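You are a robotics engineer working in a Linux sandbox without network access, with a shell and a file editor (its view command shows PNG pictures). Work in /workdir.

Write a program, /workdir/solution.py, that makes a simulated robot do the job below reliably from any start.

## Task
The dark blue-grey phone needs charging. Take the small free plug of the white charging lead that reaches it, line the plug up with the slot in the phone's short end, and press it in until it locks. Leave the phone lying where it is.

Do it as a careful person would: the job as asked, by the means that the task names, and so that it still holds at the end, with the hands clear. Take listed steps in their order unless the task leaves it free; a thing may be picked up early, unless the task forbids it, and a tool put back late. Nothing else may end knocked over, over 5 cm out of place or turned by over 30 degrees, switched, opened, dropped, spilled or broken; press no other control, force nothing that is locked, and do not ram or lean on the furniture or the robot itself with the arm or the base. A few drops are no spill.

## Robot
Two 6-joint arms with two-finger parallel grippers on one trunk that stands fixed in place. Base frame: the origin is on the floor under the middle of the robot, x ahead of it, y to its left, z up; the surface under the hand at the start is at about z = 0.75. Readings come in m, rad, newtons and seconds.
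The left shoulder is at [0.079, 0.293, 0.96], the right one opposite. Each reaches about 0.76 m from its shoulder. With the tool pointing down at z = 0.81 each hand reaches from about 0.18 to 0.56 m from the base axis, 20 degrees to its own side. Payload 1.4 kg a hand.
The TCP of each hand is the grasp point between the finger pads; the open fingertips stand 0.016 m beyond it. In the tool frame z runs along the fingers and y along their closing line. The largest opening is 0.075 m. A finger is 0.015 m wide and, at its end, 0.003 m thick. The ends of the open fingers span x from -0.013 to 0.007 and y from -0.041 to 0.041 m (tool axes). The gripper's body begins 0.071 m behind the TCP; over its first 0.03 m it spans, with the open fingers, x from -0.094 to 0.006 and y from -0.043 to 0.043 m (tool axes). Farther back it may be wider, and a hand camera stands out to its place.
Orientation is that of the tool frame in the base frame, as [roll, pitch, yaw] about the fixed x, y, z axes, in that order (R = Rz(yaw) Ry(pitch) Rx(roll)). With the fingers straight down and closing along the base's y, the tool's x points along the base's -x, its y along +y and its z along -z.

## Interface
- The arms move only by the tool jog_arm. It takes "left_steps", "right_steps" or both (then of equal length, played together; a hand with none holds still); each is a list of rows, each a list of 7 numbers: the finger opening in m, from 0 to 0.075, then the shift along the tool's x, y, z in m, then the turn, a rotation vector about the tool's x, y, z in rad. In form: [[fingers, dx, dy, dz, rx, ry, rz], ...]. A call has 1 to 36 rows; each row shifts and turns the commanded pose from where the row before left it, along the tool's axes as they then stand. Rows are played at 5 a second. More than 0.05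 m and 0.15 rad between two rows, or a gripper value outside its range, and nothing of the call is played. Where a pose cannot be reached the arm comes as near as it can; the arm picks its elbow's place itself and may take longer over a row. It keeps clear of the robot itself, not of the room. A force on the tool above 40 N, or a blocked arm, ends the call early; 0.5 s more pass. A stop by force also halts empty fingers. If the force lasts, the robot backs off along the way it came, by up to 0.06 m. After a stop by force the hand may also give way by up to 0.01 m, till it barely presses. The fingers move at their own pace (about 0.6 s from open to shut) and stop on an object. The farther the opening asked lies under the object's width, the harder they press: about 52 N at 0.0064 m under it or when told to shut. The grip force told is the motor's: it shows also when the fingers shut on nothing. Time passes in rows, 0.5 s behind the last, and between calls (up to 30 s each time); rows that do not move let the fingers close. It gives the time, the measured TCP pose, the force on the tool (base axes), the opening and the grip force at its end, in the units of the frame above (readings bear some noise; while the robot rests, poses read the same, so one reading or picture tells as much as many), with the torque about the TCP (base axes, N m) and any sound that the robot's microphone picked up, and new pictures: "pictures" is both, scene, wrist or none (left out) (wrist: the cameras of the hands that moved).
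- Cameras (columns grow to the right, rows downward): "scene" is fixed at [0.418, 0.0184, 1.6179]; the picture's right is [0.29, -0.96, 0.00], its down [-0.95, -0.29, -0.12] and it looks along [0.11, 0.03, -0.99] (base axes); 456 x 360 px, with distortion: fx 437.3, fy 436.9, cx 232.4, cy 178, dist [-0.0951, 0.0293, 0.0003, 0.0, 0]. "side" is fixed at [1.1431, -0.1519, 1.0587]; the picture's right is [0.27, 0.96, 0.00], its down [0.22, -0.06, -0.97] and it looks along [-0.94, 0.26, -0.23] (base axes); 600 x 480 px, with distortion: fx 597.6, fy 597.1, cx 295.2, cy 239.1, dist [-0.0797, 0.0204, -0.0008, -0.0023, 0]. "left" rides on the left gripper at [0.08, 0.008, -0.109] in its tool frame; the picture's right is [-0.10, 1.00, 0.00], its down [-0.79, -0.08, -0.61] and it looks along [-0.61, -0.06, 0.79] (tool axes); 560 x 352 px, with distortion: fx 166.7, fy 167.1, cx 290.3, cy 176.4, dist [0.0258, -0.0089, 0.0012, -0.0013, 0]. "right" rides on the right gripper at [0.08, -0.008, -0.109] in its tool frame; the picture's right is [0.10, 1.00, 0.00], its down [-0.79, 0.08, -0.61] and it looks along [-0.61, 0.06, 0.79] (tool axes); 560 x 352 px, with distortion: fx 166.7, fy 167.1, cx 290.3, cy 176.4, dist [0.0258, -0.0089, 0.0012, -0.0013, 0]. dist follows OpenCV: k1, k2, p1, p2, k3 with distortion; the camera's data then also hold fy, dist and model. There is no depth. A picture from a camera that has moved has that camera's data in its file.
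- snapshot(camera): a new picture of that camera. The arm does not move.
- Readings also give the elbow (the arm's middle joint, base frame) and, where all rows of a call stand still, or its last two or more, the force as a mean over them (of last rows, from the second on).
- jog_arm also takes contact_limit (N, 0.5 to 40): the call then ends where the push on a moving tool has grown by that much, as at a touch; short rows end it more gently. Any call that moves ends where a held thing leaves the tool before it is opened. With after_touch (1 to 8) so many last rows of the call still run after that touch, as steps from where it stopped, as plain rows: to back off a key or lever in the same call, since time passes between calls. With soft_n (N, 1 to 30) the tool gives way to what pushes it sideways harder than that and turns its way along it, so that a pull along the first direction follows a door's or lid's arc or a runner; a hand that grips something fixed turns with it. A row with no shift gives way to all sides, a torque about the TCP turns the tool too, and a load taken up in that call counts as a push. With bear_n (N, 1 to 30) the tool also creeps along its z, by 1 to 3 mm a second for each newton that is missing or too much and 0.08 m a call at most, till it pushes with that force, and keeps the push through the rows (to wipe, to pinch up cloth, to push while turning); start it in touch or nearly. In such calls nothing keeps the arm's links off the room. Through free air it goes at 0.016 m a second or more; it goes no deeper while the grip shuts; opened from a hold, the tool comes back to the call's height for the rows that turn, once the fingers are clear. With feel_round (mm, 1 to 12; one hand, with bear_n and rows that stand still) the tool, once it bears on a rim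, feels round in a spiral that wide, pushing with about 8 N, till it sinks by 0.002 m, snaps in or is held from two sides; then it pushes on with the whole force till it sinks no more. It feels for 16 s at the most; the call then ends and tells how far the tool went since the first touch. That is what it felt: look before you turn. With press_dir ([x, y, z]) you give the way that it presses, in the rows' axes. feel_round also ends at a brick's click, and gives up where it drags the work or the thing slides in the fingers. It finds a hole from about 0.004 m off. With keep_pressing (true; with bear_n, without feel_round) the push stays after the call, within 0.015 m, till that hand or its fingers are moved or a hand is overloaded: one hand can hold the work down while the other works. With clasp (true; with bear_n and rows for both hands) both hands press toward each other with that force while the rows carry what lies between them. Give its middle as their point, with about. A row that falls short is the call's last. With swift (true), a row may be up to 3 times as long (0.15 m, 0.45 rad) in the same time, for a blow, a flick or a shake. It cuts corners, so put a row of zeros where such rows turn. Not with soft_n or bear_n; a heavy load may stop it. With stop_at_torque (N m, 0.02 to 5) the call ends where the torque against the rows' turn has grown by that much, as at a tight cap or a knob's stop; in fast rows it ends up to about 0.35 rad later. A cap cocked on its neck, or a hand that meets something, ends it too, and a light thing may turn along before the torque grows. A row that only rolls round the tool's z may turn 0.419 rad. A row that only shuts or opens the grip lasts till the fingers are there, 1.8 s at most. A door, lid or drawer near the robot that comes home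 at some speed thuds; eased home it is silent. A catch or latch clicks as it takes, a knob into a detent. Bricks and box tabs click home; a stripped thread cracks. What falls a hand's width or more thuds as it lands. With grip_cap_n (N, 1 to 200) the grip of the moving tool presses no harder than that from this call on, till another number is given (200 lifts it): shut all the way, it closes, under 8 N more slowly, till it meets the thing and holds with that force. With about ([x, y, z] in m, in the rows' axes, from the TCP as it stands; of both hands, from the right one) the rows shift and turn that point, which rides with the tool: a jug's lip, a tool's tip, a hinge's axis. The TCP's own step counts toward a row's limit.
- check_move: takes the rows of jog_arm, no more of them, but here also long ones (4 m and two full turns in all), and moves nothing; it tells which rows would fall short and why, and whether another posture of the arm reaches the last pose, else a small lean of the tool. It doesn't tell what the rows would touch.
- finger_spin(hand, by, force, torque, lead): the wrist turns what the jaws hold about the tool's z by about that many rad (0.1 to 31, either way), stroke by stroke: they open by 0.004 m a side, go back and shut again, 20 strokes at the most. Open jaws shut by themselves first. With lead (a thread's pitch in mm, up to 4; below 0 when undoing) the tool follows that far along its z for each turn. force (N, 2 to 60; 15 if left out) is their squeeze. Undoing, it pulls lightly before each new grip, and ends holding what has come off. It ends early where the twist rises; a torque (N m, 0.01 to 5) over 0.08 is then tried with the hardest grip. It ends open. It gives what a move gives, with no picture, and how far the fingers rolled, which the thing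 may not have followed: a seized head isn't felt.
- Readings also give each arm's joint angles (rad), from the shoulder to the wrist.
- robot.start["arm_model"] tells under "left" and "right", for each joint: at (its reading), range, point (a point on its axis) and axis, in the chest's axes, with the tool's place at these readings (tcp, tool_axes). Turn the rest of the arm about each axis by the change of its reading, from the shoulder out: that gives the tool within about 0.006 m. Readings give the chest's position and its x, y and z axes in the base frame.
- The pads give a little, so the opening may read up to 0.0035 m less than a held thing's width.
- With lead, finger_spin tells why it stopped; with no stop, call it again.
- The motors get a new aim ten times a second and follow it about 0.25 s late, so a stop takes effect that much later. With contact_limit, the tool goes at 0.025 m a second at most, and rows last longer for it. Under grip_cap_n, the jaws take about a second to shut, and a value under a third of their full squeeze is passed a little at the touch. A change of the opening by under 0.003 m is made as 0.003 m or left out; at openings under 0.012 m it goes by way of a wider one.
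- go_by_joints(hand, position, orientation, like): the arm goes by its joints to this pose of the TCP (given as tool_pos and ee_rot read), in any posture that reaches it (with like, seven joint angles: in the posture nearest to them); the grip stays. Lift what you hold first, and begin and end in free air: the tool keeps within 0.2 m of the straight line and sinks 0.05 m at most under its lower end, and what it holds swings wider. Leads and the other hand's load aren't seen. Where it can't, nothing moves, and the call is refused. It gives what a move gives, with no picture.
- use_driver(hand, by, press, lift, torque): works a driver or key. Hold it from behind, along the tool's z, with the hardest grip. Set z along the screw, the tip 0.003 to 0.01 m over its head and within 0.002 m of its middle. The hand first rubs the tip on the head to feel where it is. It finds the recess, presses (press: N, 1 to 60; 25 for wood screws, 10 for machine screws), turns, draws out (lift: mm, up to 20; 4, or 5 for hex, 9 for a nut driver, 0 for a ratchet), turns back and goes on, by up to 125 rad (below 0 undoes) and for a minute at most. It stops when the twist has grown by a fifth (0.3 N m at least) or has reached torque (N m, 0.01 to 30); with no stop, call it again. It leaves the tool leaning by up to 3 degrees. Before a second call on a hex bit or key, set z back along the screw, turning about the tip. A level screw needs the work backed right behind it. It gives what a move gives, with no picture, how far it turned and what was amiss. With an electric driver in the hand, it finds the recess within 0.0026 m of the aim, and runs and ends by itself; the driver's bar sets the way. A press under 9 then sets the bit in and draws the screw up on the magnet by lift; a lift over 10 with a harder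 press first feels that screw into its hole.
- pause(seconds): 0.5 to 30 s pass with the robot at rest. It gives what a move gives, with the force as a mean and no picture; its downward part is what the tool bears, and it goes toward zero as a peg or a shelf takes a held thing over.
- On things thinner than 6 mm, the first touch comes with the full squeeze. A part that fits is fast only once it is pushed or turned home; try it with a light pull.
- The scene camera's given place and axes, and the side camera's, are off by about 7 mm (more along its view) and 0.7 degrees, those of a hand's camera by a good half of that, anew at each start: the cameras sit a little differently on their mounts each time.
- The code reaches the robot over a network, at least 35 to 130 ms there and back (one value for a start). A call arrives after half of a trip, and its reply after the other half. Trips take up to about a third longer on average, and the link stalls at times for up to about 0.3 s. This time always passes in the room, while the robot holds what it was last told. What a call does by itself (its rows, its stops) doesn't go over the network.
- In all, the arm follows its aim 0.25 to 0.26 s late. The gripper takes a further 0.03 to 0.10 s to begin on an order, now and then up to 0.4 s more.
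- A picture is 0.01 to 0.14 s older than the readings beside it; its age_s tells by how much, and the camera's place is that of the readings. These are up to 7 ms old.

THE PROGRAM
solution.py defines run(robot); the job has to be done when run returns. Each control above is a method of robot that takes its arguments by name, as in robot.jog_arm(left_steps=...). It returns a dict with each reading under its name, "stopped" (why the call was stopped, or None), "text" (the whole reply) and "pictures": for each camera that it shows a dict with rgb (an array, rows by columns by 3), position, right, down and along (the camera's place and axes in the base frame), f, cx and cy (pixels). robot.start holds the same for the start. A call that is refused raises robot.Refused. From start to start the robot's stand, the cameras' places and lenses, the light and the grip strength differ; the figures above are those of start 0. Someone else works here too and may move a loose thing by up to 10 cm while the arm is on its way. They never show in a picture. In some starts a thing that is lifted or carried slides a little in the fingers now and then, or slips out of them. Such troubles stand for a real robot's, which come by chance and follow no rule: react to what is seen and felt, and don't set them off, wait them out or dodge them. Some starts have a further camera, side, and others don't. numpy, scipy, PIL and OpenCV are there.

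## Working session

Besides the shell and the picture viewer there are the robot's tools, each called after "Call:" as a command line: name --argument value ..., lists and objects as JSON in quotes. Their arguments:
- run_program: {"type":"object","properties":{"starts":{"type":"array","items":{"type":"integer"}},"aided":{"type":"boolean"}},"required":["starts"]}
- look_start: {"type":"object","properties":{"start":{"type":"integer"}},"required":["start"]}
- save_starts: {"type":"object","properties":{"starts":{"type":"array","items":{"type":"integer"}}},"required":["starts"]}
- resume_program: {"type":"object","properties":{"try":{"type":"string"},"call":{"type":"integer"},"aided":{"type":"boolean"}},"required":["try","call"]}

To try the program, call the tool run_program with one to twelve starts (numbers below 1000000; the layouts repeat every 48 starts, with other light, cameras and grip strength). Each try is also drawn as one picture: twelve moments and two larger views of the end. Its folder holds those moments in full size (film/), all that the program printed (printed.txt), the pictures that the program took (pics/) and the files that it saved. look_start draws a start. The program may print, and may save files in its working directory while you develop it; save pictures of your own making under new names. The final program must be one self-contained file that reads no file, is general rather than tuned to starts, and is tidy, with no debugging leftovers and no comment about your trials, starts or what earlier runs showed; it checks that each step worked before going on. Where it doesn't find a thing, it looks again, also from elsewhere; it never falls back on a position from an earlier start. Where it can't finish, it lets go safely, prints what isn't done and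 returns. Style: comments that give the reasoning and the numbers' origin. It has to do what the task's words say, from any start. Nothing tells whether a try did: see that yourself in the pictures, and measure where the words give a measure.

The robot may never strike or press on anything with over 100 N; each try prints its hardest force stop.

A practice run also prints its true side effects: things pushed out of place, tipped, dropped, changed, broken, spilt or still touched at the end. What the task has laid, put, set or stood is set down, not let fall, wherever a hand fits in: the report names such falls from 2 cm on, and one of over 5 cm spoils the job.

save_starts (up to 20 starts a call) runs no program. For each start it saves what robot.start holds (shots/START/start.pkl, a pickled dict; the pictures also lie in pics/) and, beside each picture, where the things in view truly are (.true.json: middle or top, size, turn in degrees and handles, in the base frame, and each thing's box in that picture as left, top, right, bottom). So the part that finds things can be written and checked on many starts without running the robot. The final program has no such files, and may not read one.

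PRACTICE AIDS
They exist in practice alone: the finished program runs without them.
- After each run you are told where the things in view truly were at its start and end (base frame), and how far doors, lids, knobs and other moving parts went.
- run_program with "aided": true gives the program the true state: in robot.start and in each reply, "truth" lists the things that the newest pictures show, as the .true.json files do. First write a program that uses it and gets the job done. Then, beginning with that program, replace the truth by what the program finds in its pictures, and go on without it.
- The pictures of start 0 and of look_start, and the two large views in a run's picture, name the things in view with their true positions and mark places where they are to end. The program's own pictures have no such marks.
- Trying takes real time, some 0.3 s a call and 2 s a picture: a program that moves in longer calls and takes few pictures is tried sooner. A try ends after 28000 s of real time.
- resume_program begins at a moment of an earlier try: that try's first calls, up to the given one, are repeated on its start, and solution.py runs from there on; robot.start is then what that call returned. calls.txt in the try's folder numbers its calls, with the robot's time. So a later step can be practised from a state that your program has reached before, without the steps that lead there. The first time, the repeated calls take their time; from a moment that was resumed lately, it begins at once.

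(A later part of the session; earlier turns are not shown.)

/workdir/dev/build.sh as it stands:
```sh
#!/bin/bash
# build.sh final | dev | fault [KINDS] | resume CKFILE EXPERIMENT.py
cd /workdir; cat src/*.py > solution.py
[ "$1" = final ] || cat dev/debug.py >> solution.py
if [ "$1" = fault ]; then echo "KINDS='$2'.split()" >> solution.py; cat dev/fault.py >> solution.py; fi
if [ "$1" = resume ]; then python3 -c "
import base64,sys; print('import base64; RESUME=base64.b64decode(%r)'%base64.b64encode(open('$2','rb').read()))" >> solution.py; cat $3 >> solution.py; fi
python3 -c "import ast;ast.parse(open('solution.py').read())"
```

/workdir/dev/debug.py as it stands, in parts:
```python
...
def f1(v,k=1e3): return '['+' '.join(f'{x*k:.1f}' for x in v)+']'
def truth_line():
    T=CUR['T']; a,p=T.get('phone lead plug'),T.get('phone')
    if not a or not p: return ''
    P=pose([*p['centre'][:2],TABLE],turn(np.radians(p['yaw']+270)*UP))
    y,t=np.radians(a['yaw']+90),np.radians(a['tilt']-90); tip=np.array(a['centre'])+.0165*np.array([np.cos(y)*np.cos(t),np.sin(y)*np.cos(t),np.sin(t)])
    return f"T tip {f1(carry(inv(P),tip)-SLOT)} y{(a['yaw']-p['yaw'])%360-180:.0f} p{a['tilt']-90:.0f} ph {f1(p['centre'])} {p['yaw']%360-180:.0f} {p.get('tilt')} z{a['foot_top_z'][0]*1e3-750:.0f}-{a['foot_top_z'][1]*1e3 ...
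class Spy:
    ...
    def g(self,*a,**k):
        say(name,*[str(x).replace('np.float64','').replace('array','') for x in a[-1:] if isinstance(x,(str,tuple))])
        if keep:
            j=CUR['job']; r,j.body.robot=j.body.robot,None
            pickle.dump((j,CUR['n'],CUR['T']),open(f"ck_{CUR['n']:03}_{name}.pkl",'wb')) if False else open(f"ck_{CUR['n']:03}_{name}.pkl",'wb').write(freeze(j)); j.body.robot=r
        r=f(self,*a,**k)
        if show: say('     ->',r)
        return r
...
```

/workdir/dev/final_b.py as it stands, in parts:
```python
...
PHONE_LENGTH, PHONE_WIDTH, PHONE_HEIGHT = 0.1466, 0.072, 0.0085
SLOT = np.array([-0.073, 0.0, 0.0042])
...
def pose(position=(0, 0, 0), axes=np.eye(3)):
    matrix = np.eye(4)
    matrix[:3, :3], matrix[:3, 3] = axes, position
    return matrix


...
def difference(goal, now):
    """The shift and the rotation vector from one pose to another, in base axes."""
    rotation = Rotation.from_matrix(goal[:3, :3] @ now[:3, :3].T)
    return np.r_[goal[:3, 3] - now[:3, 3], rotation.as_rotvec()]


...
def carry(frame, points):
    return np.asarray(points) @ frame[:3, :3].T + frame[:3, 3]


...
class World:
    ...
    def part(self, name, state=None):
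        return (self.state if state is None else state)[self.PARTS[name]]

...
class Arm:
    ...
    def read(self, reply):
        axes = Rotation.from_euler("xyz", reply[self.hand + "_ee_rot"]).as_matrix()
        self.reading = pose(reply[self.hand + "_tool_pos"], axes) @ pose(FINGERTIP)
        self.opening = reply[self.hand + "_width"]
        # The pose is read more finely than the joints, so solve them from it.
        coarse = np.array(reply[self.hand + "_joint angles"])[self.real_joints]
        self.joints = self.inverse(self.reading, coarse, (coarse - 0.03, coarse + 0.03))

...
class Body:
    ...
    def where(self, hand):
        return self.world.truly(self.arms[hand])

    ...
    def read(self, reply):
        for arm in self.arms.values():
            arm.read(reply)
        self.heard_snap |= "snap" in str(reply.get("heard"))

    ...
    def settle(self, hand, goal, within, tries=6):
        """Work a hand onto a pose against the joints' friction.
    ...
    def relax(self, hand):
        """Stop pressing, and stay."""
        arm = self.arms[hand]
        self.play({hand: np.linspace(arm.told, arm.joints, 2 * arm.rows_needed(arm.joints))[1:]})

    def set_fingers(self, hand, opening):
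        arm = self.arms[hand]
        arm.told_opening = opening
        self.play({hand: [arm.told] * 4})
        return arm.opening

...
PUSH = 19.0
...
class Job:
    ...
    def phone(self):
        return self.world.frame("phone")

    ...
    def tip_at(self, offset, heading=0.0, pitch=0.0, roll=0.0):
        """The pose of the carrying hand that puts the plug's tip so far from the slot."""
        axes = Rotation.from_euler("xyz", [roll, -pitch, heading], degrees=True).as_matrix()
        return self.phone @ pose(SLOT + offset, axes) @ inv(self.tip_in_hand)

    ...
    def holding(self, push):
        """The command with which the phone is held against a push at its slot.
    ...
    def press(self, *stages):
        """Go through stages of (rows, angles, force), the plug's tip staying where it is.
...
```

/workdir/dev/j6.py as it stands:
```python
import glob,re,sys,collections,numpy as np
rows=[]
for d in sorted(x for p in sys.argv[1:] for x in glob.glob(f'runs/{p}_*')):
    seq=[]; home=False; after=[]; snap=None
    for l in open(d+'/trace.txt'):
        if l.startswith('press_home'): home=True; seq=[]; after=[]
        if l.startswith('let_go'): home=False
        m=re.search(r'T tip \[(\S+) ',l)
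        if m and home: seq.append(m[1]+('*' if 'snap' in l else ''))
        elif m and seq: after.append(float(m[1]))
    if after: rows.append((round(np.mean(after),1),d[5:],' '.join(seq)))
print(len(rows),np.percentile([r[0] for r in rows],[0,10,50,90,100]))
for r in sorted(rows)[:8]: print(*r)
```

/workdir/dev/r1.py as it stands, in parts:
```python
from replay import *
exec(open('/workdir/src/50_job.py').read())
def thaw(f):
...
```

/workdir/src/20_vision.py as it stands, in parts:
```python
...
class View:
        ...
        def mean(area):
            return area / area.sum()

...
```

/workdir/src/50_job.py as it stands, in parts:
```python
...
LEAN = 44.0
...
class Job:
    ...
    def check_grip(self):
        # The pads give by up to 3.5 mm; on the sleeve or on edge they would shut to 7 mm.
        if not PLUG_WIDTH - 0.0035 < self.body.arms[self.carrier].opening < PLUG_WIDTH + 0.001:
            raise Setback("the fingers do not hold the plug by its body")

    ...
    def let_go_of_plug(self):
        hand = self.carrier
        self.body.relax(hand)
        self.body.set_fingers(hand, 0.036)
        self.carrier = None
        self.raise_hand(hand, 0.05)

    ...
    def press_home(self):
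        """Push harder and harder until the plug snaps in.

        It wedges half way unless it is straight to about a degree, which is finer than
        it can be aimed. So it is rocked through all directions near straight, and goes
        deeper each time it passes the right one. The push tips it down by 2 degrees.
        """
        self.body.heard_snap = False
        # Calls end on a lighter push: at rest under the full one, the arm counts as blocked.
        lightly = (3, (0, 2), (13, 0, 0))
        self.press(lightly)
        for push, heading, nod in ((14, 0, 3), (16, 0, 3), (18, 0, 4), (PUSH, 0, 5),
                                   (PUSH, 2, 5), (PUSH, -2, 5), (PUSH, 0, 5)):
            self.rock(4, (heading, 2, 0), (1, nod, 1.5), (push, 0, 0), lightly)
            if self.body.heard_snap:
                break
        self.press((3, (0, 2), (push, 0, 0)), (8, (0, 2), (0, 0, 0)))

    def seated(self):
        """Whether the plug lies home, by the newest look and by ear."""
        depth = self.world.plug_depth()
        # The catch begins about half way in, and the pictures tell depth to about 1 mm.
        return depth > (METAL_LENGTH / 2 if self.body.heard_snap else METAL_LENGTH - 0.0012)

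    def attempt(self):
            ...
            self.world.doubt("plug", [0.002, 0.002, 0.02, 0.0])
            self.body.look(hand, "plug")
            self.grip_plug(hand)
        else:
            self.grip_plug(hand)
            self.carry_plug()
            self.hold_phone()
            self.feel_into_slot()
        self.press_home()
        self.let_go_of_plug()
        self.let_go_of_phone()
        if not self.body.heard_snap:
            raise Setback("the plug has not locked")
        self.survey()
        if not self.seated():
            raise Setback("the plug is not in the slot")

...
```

```bash
cd /workdir; python3 dev/j6.py 044 047 048; for r in 059 060 061 063; do echo == $r; cat runs/${r}_start402113/printed.txt | cut -c1-300; done; sed -n '/^press_home/,$p' runs/062_start402113/trace.txt | cut -c1-420 | head -30
```

```text
30 [5.9  6.08 6.5  6.5  6.8 ]
5.9 047_start2029 2.5 3.5 6.5* 6.5
5.9 047_start3031 2.5 2.5 3.5 6.5* 6.5
5.9 048_start105 1.5 3.5 3.5 6.5* 5.5
6.1 044_start41 2.5 3.5 4.5 6.5* 5.5
6.1 048_start103 2.5 2.4 3.5 3.4 6.5* 5.5
6.1 048_start104 2.5 2.5 3.5 4.5 6.5* 6.5
6.1 048_start107 1.5 3.5 6.5* 6.5
6.2 044_start33 1.5 2.5 3.5 3.5 6.5* 5.5
== 059
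heard snap T tip [4.5 0.2 0.1] y-1 p1 ph [580.0 18.0 755.0] 1 90 z1-8/9 [-5.5, -14.3, -0.6]
== 060
heard None T tip [5.5 -1.0 -0.5] y0 p-1 ph [580.0 18.0 754.0] 0 90 z1-8/9 [-5.8, -3.7, 1.2]
== 061
heard None T tip [5.5 -1.3 -0.5] y-1 p-1 ph [580.0 18.0 754.0] 0 90 z1-8/9 [2.3, 0.0, -1.7]
== 063
hand [0.5786, -0.055, 0.7805] [-3.047, 0.866, -1.518] 0.0107 [0.581, -0.067, 0.754]
press_home
press (3, (0, 2), (13, 0, 0))
   68 t118 l3 [51.2 3.2 -0.2] l44.7 r-0.4 h179.7 lead [ 54  80  36   0 -15   7] d70 q3 0.73 F[0.6 8.3 12.6] w71.6 r3 [-76.0 3.1 4.2] l44.9 r-0.8 h0.2 lead [  72   -2  -22  -71 -200   -1] d79 q3 1.06 F[-2.8 -12.3 0.8] w10.7 tip [15.5 3.2 4.4] T tip [2.5 0.7 -0.5] y-1 p-1 ph [579.0 14.0 754.0] 0 90 z1-8/9
press (3, (0, 2), (13, 0, 0))
   69 t123 l19 [51.8 3.0 -0.3] l44.5 r-0.4 h179.8 lead [ 54  79  38  -3 -19   7] d70 q3 0.73 F[6.1 7.9 13.2] w71.6 r19 [-74.3 3.2 4.6] l46.1 r-0.6 h0.0 lead [  81    3  -45  -51 -178   -2] d81 q3 1.08 F[-5.2 -13.5 0.1] w10.7 tip [17.0 3.3 5.1] T tip [3.5 -0.3 0.1] y-1 p1 ph [579.0 15.0 754.0] 0 90 z1-7/9
press (3, (0, 2), (13, 0, 0))
   70 t127 l19 [52.7 2.9 -0.5] l44.4 r-0.5 h179.7 lead [ 56  75  47 -12 -20  11] d70 q3 0.72 F[2.7 8.0 11.5] w71.6 r19 [-73.2 3.0 4.4] l45.5 r-0.6 h0.2 lead [  79   -3  -32  -65 -188    3] d82 q3 1.06 F[-1.8 -10.5 -1.9] w10.7 tip [18.2 3.1 4.8] T tip [3.5 -0.3 -0.2] y-1 p0 ph [579.0 16.0 754.0] 0 90 z1-7/9
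press (3, (0, 2), (13, 0, 0))
   71 t132 l19 [53.5 2.8 -0.5] l44.4 r-0.5 h179.9 lead [ 57  80  37  -4 -20   7] d71 q3 0.73 F[-0.4 7.4 12.4] w71.6 r19 [-69.0 1.7 4.9] l46.6 r-0.4 h0.5 lead [  80  -16  -12  -72 -167    3] d79 q3 1.04 F[12.8 -10.8 -1.3] w10.7 tip [22.3 1.9 5.6] T tip [6.5 -0.3 0.1] y-1 p1 ph [579.0 17.0 754.0] 0 90 z1-7/9 heard: snap
press (8, (0, 2), (0, 0, 0))
   72 t134 l11 [58.7 1.9 -2.0] l43.6 r-0.6 h-179.6 lead [  5  85  47  44 100   9] d81 q3 0.73 F[2.0 0.6 12.5] w71.6 r11 [-75.4 1.0 2.6] l45.0 r0.1 h-0.3 lead [11 -3 -3 -4 -1  9] d7 q3 1.02 F[-7.0 -2.5 0.2] w10.7 tip [16.0 0.9 2.8] T tip [6.5 -0.3 -0.2] y-1 p0 ph [579.0 17.0 754.0] 0 90 z1-7/9
let_go_of_plug
   73 t135 r1 [-76.5 1.0 2.4] l45.0 r0.2 h-0.4 lead [ 2  0 -1 -1  1  0] d1 q3 1.02 F[-6.3 -2.0 0.2] w10.7 tip [15.0 0.8 2.6] T tip [6.5 -0.3 -0.2] y-1 p0 ph [579.0 17.0 754.0] 0 90 z1-7/9
   74 t137 r4 [-75.5 -4.0 3.1] l45.3 r-0.9 h-0.4 lead [ 2 -1  0 20 -1  0] d5 q3 1.02 F[4.6 -0.2 0.1] w35.7 tip [15.9 -4.1 3.4] T tip [6.5 0.0 -0.2] y0 p0 ph [579.0 17.0 754.0] 0 90 z1-7/9
raise_hand
   75 t138 r4 [-75.8 -0.5 46.4] l45.0 r-0.1 h-0.4 lead [  1 -18  -6   8  -1   0] d12 q3 0.97 F[0.9 0.4 -2.5] w35.7 T tip [6.5 0.0 -0.2] y0 p0 ph [579.0 17.0 754.0] 0 90 z1-7/9
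let_go_of_phone
   76 t140 l6 [58.4 1.0 2.0] l44.2 r-0.2 h-179.9 lead [ 3 10 -8  5 10  4] d4 q3 0.74 F[-7.1 1.6 1.4] w71.6 T tip [6.5 0.0 -0.2] y0 p0 ph [579.0 17.0 754.0] 0 90 z1-7/9
settle
   77 t141 l4 [57.3 1.3 1.9] l44.2 r-0.2 h-179.9 lead [  8  12   9 -21   9  18] d9 q3 0.74 F[-1.6 2.2 2.9] w71.6 T tip [6.5 0.0 -0.2] y0 p0 ph [579.0 17.0 754.0] 0 90 z1-7/9
   78 t143 l4 [55.9 0.5 1.9] l44.3 r-0.3 h-179.3 lead [ 10  21 -16 -12   5  10] d9 q3 0.74 F[-1.9 2.5 3.1] w71.6 T tip [6.5 -1.0 -0.2] y0 p0 ph [580.0 16.0 755.0] 0 90 z1-8/9
   79 t144 l4 [54.6 -0.1 2.0] l44.3 r-0.3 h-179.4 lead [ 11  18  -4 -23  -9   9] d11 q3 0.72 F[-4.8 2.6 1.9] w71.6 T tip [6.5 -1.0 -0.2] y0 p0 ph [581.0 15.0 755.0] 0 90 z1-7/9
   80 t146 l7 [51.7 -1.1 2.3] l44.4 r0.1 h-179.5 lead [  7  20  -7 -11 -10   6] d9 q3 0.72 F[-7.4 1.8 1.5] w75.1 T tip [6.5 -1.0 -0.2] y0 p0 ph [581.0 15.0 754.0] 0 90 z1-7/9
raise_hand left
   81 t148 l8 [50.8 0.5 58.0] l44.6 r-0.2 h-179.5 lead [  6  -9 -24  16  -5   3] d13 q3 0.62 F[2.9 -0.2 -1.3] w75.1 T tip [6.5 0.4 -0.2] y0 p0 ph [580.0 15.0 754.0] 1 90 z1-7/9
survey
park
raise_hand left
raise_hand right
   82 t151 l12 [257.2 237.3 170.9] l24.9 r0.3 h-104.2 lead [-3 -4  2 10  2  8] d3 q3 2.17 F[0.1 -1.3 0.7] w75.1 r12 [-283.2 226.1 173.1] l25.7 r-0.1 h-74.1 lead [ -8 -11   8   5   5   2] d4 q3 2.21 F[5.0 0.1 1.2] w35.7 T tip [6.5 0.4 -0.2] y0 p0 ph [580.0 15.0 754.0] 1 90 z1-7/9
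```

```bash
cd /workdir; cat > dev/j7.py <<'E'
# how far the plug truly stands out of the fingers, and how deep it ends: from dev traces
import glob,re,sys,numpy as np
rows=[]
for d in sorted(x for p in sys.argv[1:] for x in glob.glob(f'runs/{p}_*')):
    try: L=open(d+'/trace.txt').read().split('\n')
    except FileNotFoundError: continue
    home=False; last=None; n=0; snapd=None; after=[]
    for l in L:
        if l.startswith('press_home'): home=True; n=0; after=[]
        if l.startswith('let_go'): home=False
        m=re.search(r' tip \[(\S+) (\S+) (\S+)\] T tip \[(\S+) (\S+) (\S+)\]',l)
        if m and home:
            n+=1; last=(float(m[1]),float(m[4]))
            if 'snap' in l: snapd=(n,float(m[4]))
        m=re.search(r'T tip \[(\S+) ',l)
        if m and not home and last: after.append(float(m[1]))
    if last: rows.append((d[5:],last,snapd,np.mean(after) if after else np.nan))
for r in rows: print(r[0],'est-true at end %.1f'%(r[1][0]-r[1][1]),'snap',r[2],'after %.1f'%r[3])
E
python3 dev/j7.py 044 047 048 062
```

```text
044_start13 est-true at end 1.8 snap (4, 6.4) after 6.5
044_start14 est-true at end 5.7 snap (4, 6.5) after 6.5
044_start15 est-true at end 6.6 snap (4, 6.5) after 6.5
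044_start17 est-true at end 5.5 snap (4, 6.5) after 6.5
044_start33 est-true at end 1.9 snap (5, 6.5) after 6.2
044_start35 est-true at end 6.6 snap (3, 6.5) after 6.5
044_start41 est-true at end 3.7 snap (4, 6.5) after 6.1
044_start46 est-true at end 6.5 snap (4, 5.5) after 6.5
047_start10040 est-true at end 2.3 snap (4, 6.5) after 6.5
047_start1028 est-true at end 9.3 snap (4, 6.3) after 6.5
047_start11042 est-true at end 10.6 snap (4, 6.4) after 6.4
047_start12043 est-true at end 2.9 snap (3, 6.5) after 6.5
047_start2029 est-true at end 0.4 snap (3, 6.5) after 5.9
047_start3031 est-true at end 5.4 snap (4, 6.5) after 5.9
047_start4032 est-true at end 8.4 snap (3, 7.2) after 6.8
047_start5034 est-true at end 6.8 snap (4, 5.5) after 6.5
047_start6036 est-true at end -1.1 snap (3, 6.5) after 6.2
047_start7037 est-true at end 6.0 snap (4, 6.5) after 6.5
047_start8038 est-true at end 7.4 snap (4, 6.5) after 6.5
047_start9039 est-true at end 5.8 snap (3, 6.5) after 6.5
048_start100 est-true at end 6.1 snap (4, 6.5) after 6.2
048_start101 est-true at end 6.7 snap (3, 6.4) after 6.3
048_start102 est-true at end 1.5 snap (4, 6.5) after 6.5
048_start103 est-true at end 12.1 snap (5, 6.5) after 6.1
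048_start104 est-true at end 4.3 snap (5, 6.5) after 6.1
048_start105 est-true at end 5.9 snap (4, 6.5) after 5.9
048_start106 est-true at end 6.2 snap (3, 6.3) after 6.4
048_start107 est-true at end 2.3 snap (3, 6.5) after 6.1
048_start108 est-true at end 8.5 snap (5, 6.5) after 6.5
048_start109 est-true at end 0.1 snap (3, 6.5) after 6.5
062_start402113 est-true at end 9.5 snap (4, 6.5) after 6.5
```

```bash
cd /workdir; cat > dev/x9.py <<'E'

def run(robot):
    spy=Spy(robot); job=Job(spy); body,w=job.body,job.world
    p,a=CUR['T']['phone'],CUR['T']['phone lead plug']
    w.part('phone')[:]=[*p['centre'][:2],np.radians(p['yaw']+270)]
    w.part('plug')[:]=[*a['centre'][:2],np.radians(a['yaw']+90),0]
    print('start',truth_line())
    job.plug_hand,job.phone_hand,job.carrier='right','left','right'
    L,R=body.arms['left'],body.arms['right']
    job.hold=L.joints; L.told=job.holding(np.zeros(3))
    def retip():
        job.tip_in_hand=np.eye(4)
        job.tip_in_hand=inv(body.where('right'))@job.tip_at([0.0055,0,0],0,2)
    try:
        retip()
        job.press((4,(0,2),(13,0,0)),(3,(0,2),(PUSH,0,0)),(3,(0,2),(13,0,0))); print('same grip, pushed',truth_line())
        job.press((8,(0,2),(0,0,0))); print('relaxed',truth_line())
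        body.relax('right'); g=body.where('right')
        body.set_fingers('right',0.02); print('open',truth_line())
        g[:3,3]-=0.004*job.phone[:3,0]
        body.settle('right',g,[0.001,0.002,0.002]); print('miss',f1(difference(g,body.where('right'))[:3]))
        print('opening',body.set_fingers('right',0.0),truth_line())
        retip()
        job.press((4,(0,2),(13,0,0)),(3,(0,2),(PUSH,0,0)),(3,(0,2),(13,0,0))); print('new grip, pushed',truth_line(),body.heard_snap)
        job.press((8,(0,2),(0,0,0))); print('relaxed',truth_line())
        job.press((6,(0,2),(-5,0,0))); print('pulled 5',truth_line())
        job.press((6,(0,2),(0,0,0))); print('relaxed',truth_line())
    except Exception: print(traceback.format_exc()[-600:])
    open('trace.txt','w').write('\n'.join(TXT)+'\n')
E
dev/build.sh dev; cat dev/x9.py >> solution.py
```

```text
(no output)
```

Call:
resume_program --try "058_start402113" --call 75 --aided true

```text
start 402113: the program ran to its end; ended at 149 s after 1 calls; force stops 1, the hardest at 40 N; side effects: none; picture: runs/064_start402113/film.png
truly, at the start (base frame, m): phone lead plug middle [0.64, 0.08, 0.753], turned -90.0 degrees; phone middle [0.58, 0.013, 0.754], turned 180.0 degrees; ink pad middle [0.584, -0.448, 0.757], turned -94.0 degrees
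truly, at the end (base frame, m): phone lead plug middle [0.578, -0.056, 0.754], turned -2.0 degrees; phone middle [0.578, 0.028, 0.754], turned -180.0 degrees; storage box lid middle [0.737, 0.366, 0.827], turned to 182.3 degrees (shut 0.0, open 182.0); phone lead middle [0.875, -0.165, 0.755]
truly, parts that move: storage box lid turns from 0 (shut) to 182 (open) degrees: 182.3 at the start, 182.3 to 182.3 on the way, 182.3 at the end; ink pad lid turns from 0 (shut) to 180 (open) degrees: 179.5 at the start, 179.5 to 179.5 on the way, 179.5 at the end
start T tip [5.5 -1.0 -0.5] y0 p-1 ph [580.0 18.0 754.0] 0 90 z1-8/9
d',truth_line())
    ~~~~~~~~~^^^^^^^^^^^^^^^^^^^^^^^^^^^^^^^^^^^^^^^^^^^^^^^^^^^^^^^^^^^^
  File "solution.py", line 1233, in g
    r=f(self,*a,**k)
  File "solution.py", line 1055, in press
    body.play({hand: path[1:] for hand, path in paths.items()}, rest=False)
    ~~~~~~~~~^^^^^^^^^^^^^^^^^^^^^^^^^^^^^^^^^^^^^^^^^^^^^^^^^^^^^^^^^^^^^^
  File "solution.py", line 697, in play
    raise Setback(reply["stopped"])
<run_path>.Setback: stopped in row 8 (left hand): the force on the tool passed its limit at 40 N (the readings are from after the stop); the commanded pose is now the measured one
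```

```bash
cd /workdir; sed -i "s/    job.hold=L.joints; L.told/    L.told_opening=R.told_opening=0.0\n    job.hold=L.joints; L.told/" dev/x9.py; dev/build.sh dev; cat dev/x9.py >> solution.py; tail -28 solution.py | head -12
```

```text
    spy=Spy(robot); job=Job(spy); body,w=job.body,job.world
    p,a=CUR['T']['phone'],CUR['T']['phone lead plug']
    w.part('phone')[:]=[*p['centre'][:2],np.radians(p['yaw']+270)]
    w.part('plug')[:]=[*a['centre'][:2],np.radians(a['yaw']+90),0]
    print('start',truth_line())
    job.plug_hand,job.phone_hand,job.carrier='right','left','right'
    L,R=body.arms['left'],body.arms['right']
    L.told_opening=R.told_opening=0.0
    job.hold=L.joints; L.told=job.holding(np.zeros(3))
    def retip():
        job.tip_in_hand=np.eye(4)
        job.tip_in_hand=inv(body.where('right'))@job.tip_at([0.0055,0,0],0,2)
```

Call:
resume_program --try "058_start402113" --call 75 --aided true

```text
start 402113: the program ran to its end; ended at 166 s after 12 calls; force stops 0; side effects: phone is still touched; phone lead plug is still touched; picture: runs/065_start402113/film.png
truly, at the start (base frame, m): phone lead plug middle [0.64, 0.08, 0.753], turned -90.0 degrees; phone middle [0.58, 0.013, 0.754], turned 180.0 degrees; ink pad middle [0.584, -0.448, 0.757], turned -94.0 degrees
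truly, at the end (base frame, m): phone lead plug middle [0.581, -0.064, 0.755], turned -1.0 degrees; phone middle [0.58, 0.02, 0.754], turned -180.0 degrees; phone lead middle [0.875, -0.165, 0.755]; storage box lid middle [0.737, 0.366, 0.827], turned to 182.3 degrees (shut 0.0, open 182.0); ink pad middle [0.584, -0.448, 0.757], turned -94.0 degrees; ink pad lid middle [0.66, -0.453, 0.753], turned to 179.5 degrees (shut 0.0, open 180.0)
truly, parts that move: storage box lid turns from 0 (shut) to 182 (open) degrees: 182.3 at the start, 182.3 to 182.3 on the way, 182.3 at the end; ink pad lid turns from 0 (shut) to 180 (open) degrees: 179.5 at the start, 179.5 to 179.5 on the way, 179.5 at the end
start T tip [5.5 -1.0 -0.5] y0 p-1 ph [580.0 18.0 754.0] 0 90 z1-8/9
same grip, pushed T tip [5.5 -1.0 0.5] y0 p-1 ph [580.0 18.0 754.0] 0 90 z1-8/9
relaxed T tip [4.5 -1.3 0.2] y-1 p-2 ph [580.0 19.0 754.0] 0 90 z1-8/9
open T tip [4.5 -1.3 0.2] y-1 p-2 ph [580.0 19.0 754.0] 0 90 z1-8/9
miss [0.1 -0.9 -0.3]
opening 0.0107 T tip [4.5 -1.3 0.5] y-1 p-1 ph [580.0 19.0 754.0] 0 90 z1-8/9
new grip, pushed T tip [6.5 -1.3 0.5] y-1 p-1 ph [580.0 19.0 754.0] 0 90 z1-8/9 False
relaxed T tip [5.5 -0.6 0.2] y-2 p-2 ph [580.0 20.0 754.0] 0 90 z1-9/9
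pulled 5 T tip [5.5 -1.6 -0.1] y-2 p-3 ph [580.0 20.0 754.0] 0 90 z1-9/9
relaxed T tip [5.5 -1.3 -0.1] y-1 p-3 ph [580.0 20.0 754.0] 0 90 z1-9/9
```

```bash
cd /workdir; cp dev/final_b.py solution.py; cat > dev/j8.py <<'E'
# est - true tip (along the plug) just after the look before the slot, and at the snap
import glob,re,sys,numpy as np
rows=[]
for d in sorted(x for p in sys.argv[1:] for x in glob.glob(f'runs/{p}_*')):
    try: L=open(d+'/trace.txt').read().split('\n')
    except FileNotFoundError: continue
    st=None; first=None; gap=None
    for l in L:
        if l.startswith('feel_into_slot'): st=1; first=None
        m=re.search(r' tip \[(\S+) (\S+) (\S+)\] T tip \[(\S+) (\S+) (\S+)\] y(\S+) p(\S+)',l)
        if m and st==1:
            first=[float(m[i])-float(m[i+3]) for i in (1,2,3)]+[float(m[7]),float(m[8])]; st=2
        if m and 'snap' in l: gap=float(m[1])-float(m[4])
    if first: rows.append((d[5:],first,gap))
for r in rows: print(r[0],np.round(r[1],1),r[2] and round(r[2],1))
A=np.array([r[1] for r in rows]); print(A.mean(0).round(1),A.std(0).round(1))
E
python3 dev/j8.py 044 047 048 062; sed -n '/^grip_plug/,/^carry_plug/p' runs/062_start402113/trace.txt | cut -c1-330 | tail -16
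```

```text
044_start13 [ 0.4  3.5  0.7 -9.  -1. ] 6.5
044_start14 [  2.4   0.9   0.8 -11.   -3. ] 10.2
044_start15 [  2.6   0.7  -0.2 -11.   -2. ] 13.0
044_start17 [  2.9   0.4   1.8 -11.   -1. ] 5.5
044_start33 [-4.2  2.6 -0.7 -9.   1. ] 6.6
044_start35 [  4.8   0.7   1.  -10.   -4. ] 12.1
044_start41 [ -0.8   2.7   1.9 -10.   -1. ] 8.3
044_start46 [  3.9   2.4   0.3 -10.   -3. ] 13.3
047_start10040 [  1.7   2.8   2.9 -11.   -4. ] 5.9
047_start1028 [  4.4   1.5   0.4 -11.   -6. ] 15.1
047_start11042 [  4.5   2.1   0.9 -10.   -6. ] 16.1
047_start12043 [ 0.7  1.7  1.4 -9.  -4. ] 8.0
047_start2029 [ -1.5   2.3   1.7 -10.   -4. ] 4.9
047_start3031 [  0.7   1.8   0.8 -11.   -5. ] 11.5
047_start4032 [  3.    1.9   1.4 -10.   -5. ] 11.8
047_start5034 [  3.6   2.2  -0.8 -10.   -4. ] 13.0
047_start6036 [ -1.5   1.3   1.1 -11.   -2. ] 3.1
047_start7037 [  2.9   1.7   0.7 -10.   -6. ] 12.0
047_start8038 [  2.3   1.2   0.8 -11.   -6. ] 13.6
047_start9039 [  1.7   0.6   1.8 -10.   -6. ] 11.4
048_start100 [  3.2   2.8   0.9 -11.   -5. ] 11.3
048_start101 [ 0.4  2.5  1.7 -9.  -5. ] 11.8
048_start102 [ -1.3   1.5   1.2 -11.   -2. ] 6.0
048_start103 [  4.2   0.2   0.4 -11.   -5. ] 16.3
048_start104 [  2.1   0.7   0.6 -11.    2. ] 7.1
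048_start105 [  2.    2.4   1.5 -10.   -5. ] 11.0
048_start106 [  1.8   1.4   1.5 -10.   -4. ] 11.5
048_start107 [  0.6   0.7   1.5 -11.   -4. ] 8.0
048_start108 [  3.    2.3   1.4 -10.   -5. ] 16.9
048_start109 [ -2.5   2.3   2.5 -11.   -3. ] 4.6
062_start402113 [  4.2   0.7   1.6 -11.   -4. ] 15.8
[  1.7   1.7   1.1 -10.4  -3.6] [2.2 0.8 0.8 0.7 2. ]
settle
touch_down
   10 t18 l12 [66.8 -53.2 0.2] l43.8 r0.1 h-91.4 lead [ -4  29   9 -11  -4  -5] d20 q3 1.16 F[-9.0 3.4 5.7] w36.0 T tip [140.0 -76.5 -1.2] y-90 p0 ph [580.0 13.0 754.0] 0 90 z0-6/9
settle
   11 t18 l1 [67.3 -53.7 0.5] l43.9 r-0.0 h-91.6 lead [ -3  27  13 -23   0   0] d18 q3 1.16 F[-3.4 0.4 4.9] w36.0 T tip [140.0 -76.5 -1.2] y-90 p0 ph [580.0 13.0 754.0] 0 90 z0-6/9
   12 t20 l4 [66.6 -55.2 0.7] l44.3 r-0.2 h-91.6 lead [ -2  25  13 -13   0   0] d19 q3 1.16 F[-2.4 0.6 4.0] w10.7 T tip [136.7 -76.5 -0.9] y-91 p1 ph [580.0 13.0 754.0] 0 90 z0-6/9
carry_plug
grip_plug right
   28 t48 r5 [-45.5 75.3 10.5] l47.8 r0.1 h-58.6 lead [-4 11  4 -7 -7  2] d6 q3 2.02 F[0.4 0.0 1.8] w36.0 T tip [38.7 57.1 1.2] y-58 p5 ph [580.0 13.0 754.0] 0 90 z-1-8/9
settle
touch_down
   29 t51 r11 [-46.2 76.2 -0.3] l47.7 r0.1 h-58.6 lead [-4 28  1 -5 -8 -2] d14 q3 2.02 F[-4.0 -1.9 6.5] w36.0 T tip [38.7 57.1 1.2] y-58 p5 ph [580.0 13.0 754.0] 0 90 z-1-8/9
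settle
   30 t52 r1 [-45.5 74.2 -0.3] l47.9 r-0.1 h-58.4 lead [ -3  27  -2 -11  -7  -1] d11 q3 2.02 F[-9.5 -5.2 8.8] w36.0 T tip [38.7 57.1 1.2] y-58 p5 ph [580.0 13.0 754.0] 0 90 z-1-8/9
   31 t53 r4 [-43.9 72.6 -0.1] l48.4 r-0.1 h-58.3 lead [-4 22 -2  3 -8  0] d12 q3 2.01 F[-4.6 -2.8 5.2] w10.7 T tip [40.7 57.1 1.2] y-58 p5 ph [580.0 13.0 754.0] 0 90 z0-8/9
carry_plug
```

```bash
cd /workdir; cat > dev/j9.py <<'E'
# fingertips' estimated distance to the phone's end after press_home, against the true grip error
import glob,re,sys,numpy as np
out=[]
for d in sorted(x for p in sys.argv[1:] for x in glob.glob(f'runs/{p}_*')):
    try: L=open(d+'/trace.txt').read().split('\n')
    except FileNotFoundError: continue
    st=None; first=None; home=False; x=None
    for l in L:
        if l.startswith('feel_into_slot'): st=1
        if l.startswith('press_home'): home=True
        if l.startswith('let_go'): home=False
        m=re.search(r' r\d+ \[(\S+) .* tip \[(\S+) (\S+) (\S+)\] T tip \[(\S+) ',l)
        if m and st==1: first=float(m[5])-73-float(m[1]); st=2
        if m and home: x=-73-float(m[1])
    if x is not None and first: out.append((round(first,1),round(x,1),d[5:]))
for o in sorted(out): print(*o)
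E
python3 dev/j9.py 044 047 048 062
```

```text
13.2 4.1 044_start46
13.5 4.1 048_start100
14.3 2.4 062_start402113
14.5 5.0 047_start5034
14.7 2.7 047_start1028
15.6 3.7 048_start108
15.7 7.4 044_start35
15.8 5.4 044_start15
16.6 5.3 047_start4032
16.6 7.0 044_start14
16.7 4.3 047_start11042
16.8 3.5 048_start103
16.8 7.7 044_start17
17.1 5.6 047_start8038
17.1 7.7 048_start105
17.3 8.6 047_start12043
17.5 7.9 047_start7037
17.6 6.8 048_start106
17.9 7.4 047_start9039
19.5 6.8 048_start101
19.5 11.6 044_start13
20.1 13.0 047_start10040
20.3 11.6 048_start104
20.4 9.3 047_start3031
20.4 10.6 044_start41
20.5 13.6 047_start6036
20.6 12.5 048_start107
21.2 11.8 048_start102
21.4 13.0 047_start2029
21.9 12.9 048_start109
24.4 12.9 044_start33
```

```bash
cd /workdir; mkdir -p dev/src_058 && cp src/*.py dev/src_058/ && python3 - <<'E'
p='src/50_job.py'; s=open(p).read()
s=s.replace('''        """
        self.body.heard_snap = False
        # Calls end on a lighter push''','''        """
        # Calls end on a lighter push''')
s=s.replace('''    def seated(self):
''','''    def fingers_clear_of_phone(self):
        fingertips = carry(inv(self.phone), self.body.where(self.plug_hand)[:3, 3])
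        # At the height of the phone's back, the leaning fingers stand out beyond their tips.
        return SLOT[0] - fingertips[0] > PHONE_HEIGHT / np.tan(np.radians(LEAN))

    def shift_grip_back(self):
        """Take the plug 4 mm farther back, while the slot holds it."""
        body, hand = self.body, self.plug_hand
        body.relax(hand)
        goal = pose(-0.004 * self.phone[:3, 0]) @ body.where(hand)
        body.set_fingers(hand, 0.02)
        body.settle(hand, goal, [0.001, 0.002, 0.002], 3)
        body.set_fingers(hand, 0.0)
        self.check_grip()

    def seated(self):
''')
s=s.replace('''        self.press_home()
        self.let_go_of_plug()
''','''        self.body.heard_snap = False
        self.press_home()
        if not self.fingers_clear_of_phone():
            # They may have stopped the push; the catch can take a millimetre short of home.
            self.shift_grip_back()
            self.press_home()
        self.let_go_of_plug()
''')
open(p,'w').write(s)
E
diff dev/src_058/50_job.py src/50_job.py; dev/build.sh dev; cat dev/sum.py
```

```text
320d319
<         self.body.heard_snap = False
330a330,344
>     def fingers_clear_of_phone(self):
>         fingertips = carry(inv(self.phone), self.body.where(self.plug_hand)[:3, 3])
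>         # At the height of the phone's back, the leaning fingers stand out beyond their tips.
>         return SLOT[0] - fingertips[0] > PHONE_HEIGHT / np.tan(np.radians(LEAN))
> 
>     def shift_grip_back(self):
>         """Take the plug 4 mm farther back, while the slot holds it."""
>         body, hand = self.body, self.plug_hand
>         body.relax(hand)
>         goal = pose(-0.004 * self.phone[:3, 0]) @ body.where(hand)
>         body.set_fingers(hand, 0.02)
>         body.settle(hand, goal, [0.001, 0.002, 0.002], 3)
>         body.set_fingers(hand, 0.0)
>         self.check_grip()
> 
361a376
>         self.body.heard_snap = False
362a378,381
>         if not self.fingers_clear_of_phone():
>             # They may have stopped the push; the catch can take a millimetre short of home.
>             self.shift_grip_back()
>             self.press_home()
import sys,glob,re,os
def steps(d):
    out=[];cur=None
    for l in open(d+'/trace.txt'):
        if not l.startswith(' '): out.append([l.strip(),[]])
        elif out: out[-1][1].append(l.rstrip())
    return out
def tip(l):
    m=re.search(r'T tip \[(.*?)\] (y\S+) (p\S+)',l); e=re.search(r' tip \[(.*?)\] T',l)
    return (f"({m[1]} {m[2]} {m[3]})" if m else '')+(f"e({e[1]})" if e and '-e' in sys.argv else '')
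for d in sorted(glob.glob(f'/workdir/runs/{sys.argv[1]}*'),key=lambda d:int(d.split('start')[1])):
    txt=open(d+'/trace.txt').read(); S=steps(d)
    fits=re.findall(r'fit (\w\w)\w+ (\d\.\d\d)',txt); low=[a+b for a,b in fits if float(b)<.8]
    st=re.findall(r'^ +(\d+) t.*?(stopped in row \d+ \((\w+) hand\): .{22}|would meet the other arm|out of reach)',txt,re.M)
    pr=[]; 
    for i,(n,ls) in enumerate(S):
        ls=[l for l in ls if re.match(r' +\d+ t',l)]
        if n.startswith('press (') and ls: pr.append(ls[-1].split()[0]+tip(ls[-1])+('SNAP' if 'snap' in ls[-1] else ''))
    n=re.findall(r'^ +(\d+) t(\d+)',txt,re.M)[-1]
    print(os.path.basename(d),n,'HO' if 'lay_plug' in txt else '','SNAP' if 'heard: snap' in txt else 'no snap',open(d+'/printed.txt').read().strip().replace('\n',' / ')[:400],'| low',*low,'| stops',*[f"{a}:{b[15:]}" for a,b,c in st])
    if '-p' in sys.argv: print('     ',*pr)
```

Call:
run_program --starts '[46,100,402113,1028,5034,108,35,17,12043,9039]' --aided true

```text
start 46: the program ran to its end; ended at 178 s after 109 calls; force stops 1, the hardest at 40 N; side effects: none; picture: runs/066_start46/film.png
truly, at the start (base frame, m): phone lead plug middle [0.59, 0.08, 0.753], turned -90.0 degrees; phone middle [0.53, 0.013, 0.754], turned 180.0 degrees; ink pad middle [0.534, -0.448, 0.757], turned -94.0 degrees
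truly, at the end (base frame, m): phone lead plug middle [0.531, -0.068, 0.754], turned 1.0 degrees; phone middle [0.53, 0.015, 0.754], turned -179.0 degrees; ink pad middle [0.534, -0.448, 0.757], turned -94.0 degrees; ink pad lid middle [0.61, -0.453, 0.753], turned to 179.5 degrees (shut 0.0, open 180.0); storage box lid middle [0.687, 0.366, 0.827], turned to 182.3 degrees (shut 0.0, open 182.0); storage box middle [0.678, 0.511, 0.798], turned -87.0 degrees
truly, parts that move: ink pad lid turns from 0 (shut) to 180 (open) degrees: 179.5 at the start, 179.5 to 179.5 on the way, 179.5 at the end; storage box lid turns from 0 (shut) to 182 (open) degrees: 182.3 at the start, 182.3 to 182.3 on the way, 182.3 at the end
Setback: stopped in row 1 (right hand): the force on the tool passed its limit at 40 N (the readings are from after the stop); the commanded pose is now the measured one
Plugged in.

start 100: the program ran to its end; ended at 114 s after 60 calls; force stops 0; side effects: none; picture: runs/066_start100/film.png
truly, at the start (base frame, m): phone lead plug middle [0.59, 0.08, 0.753], turned -90.0 degrees; phone middle [0.53, 0.013, 0.754], turned 180.0 degrees; storage box lid middle [0.687, 0.366, 0.827], turned to 182.3 degrees (shut 0.0, open 182.0); ink pad middle [0.534, -0.448, 0.757], turned -94.0 degrees
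truly, at the end (base frame, m): phone lead plug middle [0.528, -0.069, 0.754], turned 0.0 degrees; phone middle [0.527, 0.014, 0.754], turned -179.0 degrees; ink pad middle [0.534, -0.448, 0.757], turned -94.0 degrees; storage box lid middle [0.687, 0.366, 0.827], turned to 182.3 degrees (shut 0.0, open 182.0); ink pad lid middle [0.61, -0.453, 0.753], turned to 179.5 degrees (shut 0.0, open 180.0); storage box middle [0.678, 0.511, 0.798], turned -87.0 degrees
truly, parts that move: storage box lid turns from 0 (shut) to 182 (open) degrees: 182.3 at the start, 182.3 to 182.3 on the way, 182.3 at the end; ink pad lid turns from 0 (shut) to 180 (open) degrees: 179.5 at the start, 179.5 to 179.5 on the way, 179.5 at the end
Plugged in.

start 402113: the program ran to its end; ended at 186 s after 100 calls; force stops 1, the hardest at 40 N; side effects: none; picture: runs/066_start402113/film.png
truly, at the start (base frame, m): phone lead plug middle [0.64, 0.08, 0.753], turned -90.0 degrees; phone middle [0.58, 0.013, 0.754], turned 180.0 degrees; ink pad middle [0.584, -0.448, 0.757], turned -94.0 degrees
truly, at the end (base frame, m): phone lead plug middle [0.582, -0.066, 0.754], turned 0.0 degrees; phone middle [0.581, 0.017, 0.754], turned -180.0 degrees; ink pad middle [0.584, -0.448, 0.757], turned -94.0 degrees; ink pad lid middle [0.66, -0.453, 0.753], turned to 179.5 degrees (shut 0.0, open 180.0); storage box lid middle [0.737, 0.366, 0.827], turned to 182.3 degrees (shut 0.0, open 182.0)
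truly, parts that move: ink pad lid turns from 0 (shut) to 180 (open) degrees: 179.5 at the start, 179.5 to 179.5 on the way, 179.5 at the end; storage box lid turns from 0 (shut) to 182 (open) degrees: 182.3 at the start, 182.3 to 182.3 on the way, 182.3 at the end
Setback: stopped in row 1 (right hand): the force on the tool passed its limit at 40 N (the readings are from after the stop); the commanded pose is now the measured one
Plugged in.

start 1028: the program ran to its end; ended at 172 s after 95 calls; force stops 0; side effects: none; picture: runs/066_start1028/film.png
truly, at the start (base frame, m): phone lead plug middle [0.64, 0.13, 0.753], turned -90.0 degrees; phone middle [0.58, 0.063, 0.754], turned -180.0 degrees
truly, at the end (base frame, m): phone lead plug middle [0.58, -0.019, 0.754], turned 3.0 degrees; phone middle [0.576, 0.064, 0.754], turned -177.0 degrees; ink pad middle [0.584, -0.397, 0.757], turned -94.0 degrees; ink pad lid middle [0.66, -0.403, 0.753], turned to 179.5 degrees (shut 0.0, open 180.0); storage box lid middle [0.737, 0.416, 0.827], turned to 182.3 degrees (shut 0.0, open 182.0)
truly, parts that move: ink pad lid turns from 0 (shut) to 180 (open) degrees: 179.5 at the start, 179.5 to 179.5 on the way, 179.5 at the end; storage box lid turns from 0 (shut) to 182 (open) degrees: 182.3 at the start, 182.3 to 182.3 on the way, 182.3 at the end
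Plugged in.

start 5034: the program ran to its end; ended at 294 s after 202 calls; force stops 1, the hardest at 40 N; side effects: phone lead plug was not pressed home; picture: runs/066_start5034/film.png
truly, at the start (base frame, m): phone lead plug middle [0.59, 0.08, 0.753], turned -90.0 degrees; phone middle [0.53, 0.013, 0.754], turned 180.0 degrees; ink pad middle [0.534, -0.448, 0.757], turned -94.0 degrees
truly, at the end (base frame, m): phone lead plug middle [0.296, -0.266, 0.754], turned -48.0 degrees; phone middle [0.53, 0.013, 0.754], turned 180.0 degrees; ink pad middle [0.534, -0.448, 0.757], turned -94.0 degrees; storage box lid middle [0.687, 0.366, 0.827], turned to 182.3 degrees (shut 0.0, open 182.0); phone lead middle [0.661, -0.297, 0.755]; ink pad lid middle [0.61, -0.453, 0.753], turned to 179.5 degrees (shut 0.0, open 180.0); storage box middle [0.678, 0.511, 0.798], turned -87.0 degrees
truly, parts that move: storage box lid turns from 0 (shut) to 182 (open) degrees: 182.3 at the start, 182.3 to 182.3 on the way, 182.3 at the end; ink pad lid turns from 0 (shut) to 180 (open) degrees: 179.5 at the start, 179.5 to 179.5 on the way, 179.5 at the end
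Setback: stopped in row 1 (right hand): the force on the tool passed its limit at 40 N (the readings are from after the stop); the commanded pose is now the measured one
Setback: the phone or the plug is not to be seen
Setback: the fingers do not hold the plug by its body
Setback: the fingers do not hold the plug by its body
Setback: the fingers do not hold the plug by its body
Setback: the fingers do not hold the plug by its body
Setback: the fingers do not hold the plug by its body
Setback: the fingers do not hold the plug by its body
Setback: the fingers do not hold the plug by its body
Setback: the fingers do not hold the plug by its body
Not done: the plug is not locked in the phone (the fingers do not hold the plug by its body).

start 108: the program ran to its end; ended at 163 s after 85 calls; force stops 0; side effects: none; picture: runs/066_start108/film.png
truly, at the start (base frame, m): phone lead plug middle [0.64, 0.08, 0.753], turned -90.0 degrees; phone middle [0.58, 0.013, 0.754], turned 180.0 degrees; ink pad middle [0.584, -0.448, 0.757], turned -94.0 degrees; storage box lid middle [0.737, 0.366, 0.827], turned to 182.3 degrees (shut 0.0, open 182.0)
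truly, at the end (base frame, m): phone lead plug middle [0.581, -0.066, 0.754], turned 1.0 degrees; phone middle [0.578, 0.017, 0.754], turned -178.0 degrees; ink pad middle [0.584, -0.448, 0.757], turned -94.0 degrees; ink pad lid middle [0.66, -0.453, 0.753], turned to 179.5 degrees (shut 0.0, open 180.0); storage box lid middle [0.737, 0.366, 0.827], turned to 182.3 degrees (shut 0.0, open 182.0)
truly, parts that move: storage box lid turns from 0 (shut) to 182 (open) degrees: 182.3 at the start, 182.3 to 182.3 on the way, 182.3 at the end; ink pad lid turns from 0 (shut) to 180 (open) degrees: 179.5 at the start, 179.5 to 179.5 on the way, 179.5 at the end
Plugged in.

start 35: the program ran to its end; ended at 146 s after 86 calls; force stops 0; side effects: none; picture: runs/066_start35/film.png
truly, at the start (base frame, m): phone lead plug middle [0.59, 0.08, 0.753], turned -90.0 degrees; phone middle [0.53, 0.013, 0.754], turned 180.0 degrees; memo note middle [0.558, 0.693, 0.75], its own corners [[0.538, 0.643, 0.75], [0.608, 0.674, 0.75], [0.577, 0.743, 0.75], [0.507, 0.713, 0.75]], 100% lying open; gel pen middle [0.589, 0.708, 0.755], turned 113.0 degrees; ink pad middle [0.534, -0.448, 0.757], turned -94.0 degrees; blue marker middle [0.632, 0.665, 0.755], turned -84.0 degrees; storage box middle [0.678, 0.511, 0.798], turned -87.0 degrees; medium pink clip jaw middle [0.604, 0.735, 0.756], turned to -0.0 degrees (shut 0.0, open 36.0); memo note middle [0.546, 0.795, 0.75], its own corners [[0.578, 0.752, 0.75], [0.59, 0.827, 0.75], [0.515, 0.839, 0.75], [0.503, 0.764, 0.75]], 100% lying open; memo note middle [0.646, 0.68, 0.75], its own corners [[0.685, 0.716, 0.75], [0.609, 0.719, 0.75], [0.607, 0.643, 0.75], [0.683, 0.64, 0.75]], 100%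 lying open; pen cap middle [0.58, 0.785, 0.755], turned 83.0 degrees; memo note middle [0.593, 0.767, 0.751], its own corners [[0.629, 0.808, 0.75], [0.553, 0.802, 0.751], [0.559, 0.727, 0.756], [0.634, 0.732, 0.75]], 100% lying open; storage box lid middle [0.687, 0.366, 0.827], turned to 182.3 degrees (shut 0.0, open 182.0); marker cap middle [0.671, 0.669, 0.756], turned -84.0 degrees; ink pad lid middle [0.61, -0.453, 0.753], turned to 179.5 degrees (shut 0.0, open 180.0); large green clip jaw middle [0.672, 0.69, 0.758], turned to -0.0 degrees (shut 0.0, open 36.0)
truly, at the end (base frame, m): phone lead plug middle [0.529, -0.068, 0.754], turned 0.0 degrees; phone middle [0.528, 0.015, 0.754], turned -179.0 degrees; ink pad middle [0.534, -0.448, 0.757], turned -94.0 degrees; ink pad lid middle [0.61, -0.453, 0.753], turned to 179.5 degrees (shut 0.0, open 180.0); storage box lid middle [0.687, 0.366, 0.827], turned to 182.3 degrees (shut 0.0, open 182.0); storage box middle [0.678, 0.511, 0.798], turned -87.0 degrees
truly, parts that move: medium pink clip jaw turns from 0 (shut) to 36 (open) degrees: -0 at the start, -0 to -0 on the way, -0 at the end; storage box lid turns from 0 (shut) to 182 (open) degrees: 182.3 at the start, 182.3 to 182.3 on the way, 182.3 at the end; ink pad lid turns from 0 (shut) to 180 (open) degrees: 179.5 at the start, 179.5 to 179.5 on the way, 179.5 at the end; large green clip jaw turns from 0 (shut) to 36 (open) degrees: -0 at the start, -0 to -0 on the way, -0 at the end
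Plugged in.

start 17: the program ran to its end; ended at 162 s after 89 calls; force stops 0; side effects: none; picture: runs/066_start17/film.png
truly, at the start (base frame, m): phone lead plug middle [0.64, 0.08, 0.753], turned -90.0 degrees; phone middle [0.58, 0.013, 0.754], turned 180.0 degrees
truly, at the end (base frame, m): phone lead plug middle [0.581, -0.066, 0.754], turned 1.0 degrees; phone middle [0.58, 0.017, 0.754], turned -179.0 degrees; ink pad middle [0.584, -0.448, 0.757], turned -94.0 degrees; ink pad lid middle [0.66, -0.453, 0.753], turned to 179.5 degrees (shut 0.0, open 180.0); storage box lid middle [0.737, 0.366, 0.827], turned to 182.3 degrees (shut 0.0, open 182.0)
truly, parts that move: ink pad lid turns from 0 (shut) to 180 (open) degrees: 179.5 at the start, 179.5 to 179.5 on the way, 179.5 at the end; storage box lid turns from 0 (shut) to 182 (open) degrees: 182.3 at the start, 182.3 to 182.3 on the way, 182.3 at the end
Plugged in.

start 12043: the program ran to its end; ended at 159 s after 86 calls; force stops 0; side effects: none; picture: runs/066_start12043/film.png
truly, at the start (base frame, m): phone lead plug middle [0.59, 0.08, 0.753], turned -90.0 degrees; phone middle [0.53, 0.013, 0.754], turned 180.0 degrees; ink pad middle [0.534, -0.448, 0.757], turned -94.0 degrees
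truly, at the end (base frame, m): phone lead plug middle [0.532, -0.068, 0.754], turned 1.0 degrees; phone middle [0.53, 0.015, 0.754], turned -179.0 degrees; ink pad middle [0.534, -0.448, 0.757], turned -94.0 degrees; ink pad lid middle [0.61, -0.453, 0.753], turned to 179.5 degrees (shut 0.0, open 180.0); storage box lid middle [0.687, 0.366, 0.827], turned to 182.3 degrees (shut 0.0, open 182.0); storage box middle [0.678, 0.511, 0.798], turned -87.0 degrees
truly, parts that move: ink pad lid turns from 0 (shut) to 180 (open) degrees: 179.5 at the start, 179.5 to 179.5 on the way, 179.5 at the end; storage box lid turns from 0 (shut) to 182 (open) degrees: 182.3 at the start, 182.3 to 182.3 on the way, 182.3 at the end
Plugged in.

start 9039: the program ran to its end; ended at 178 s after 91 calls; force stops 0; side effects: none; picture: runs/066_start9039/film.png
truly, at the start (base frame, m): phone lead plug middle [0.64, 0.13, 0.753], turned -90.0 degrees; phone middle [0.58, 0.063, 0.754], turned 180.0 degrees; ink pad middle [0.584, -0.398, 0.757], turned -94.0 degrees
truly, at the end (base frame, m): phone lead plug middle [0.58, -0.017, 0.754], turned 0.0 degrees; phone middle [0.579, 0.066, 0.754], turned -180.0 degrees; ink pad middle [0.584, -0.398, 0.757], turned -94.0 degrees; ink pad lid middle [0.66, -0.403, 0.753], turned to 179.5 degrees (shut 0.0, open 180.0); storage box lid middle [0.737, 0.416, 0.827], turned to 182.3 degrees (shut 0.0, open 182.0)
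truly, parts that move: ink pad lid turns from 0 (shut) to 180 (open) degrees: 179.5 at the start, 179.5 to 179.5 on the way, 179.5 at the end; storage box lid turns from 0 (shut) to 182 (open) degrees: 182.3 at the start, 182.3 to 182.3 on the way, 182.3 at the end
Plugged in.
```

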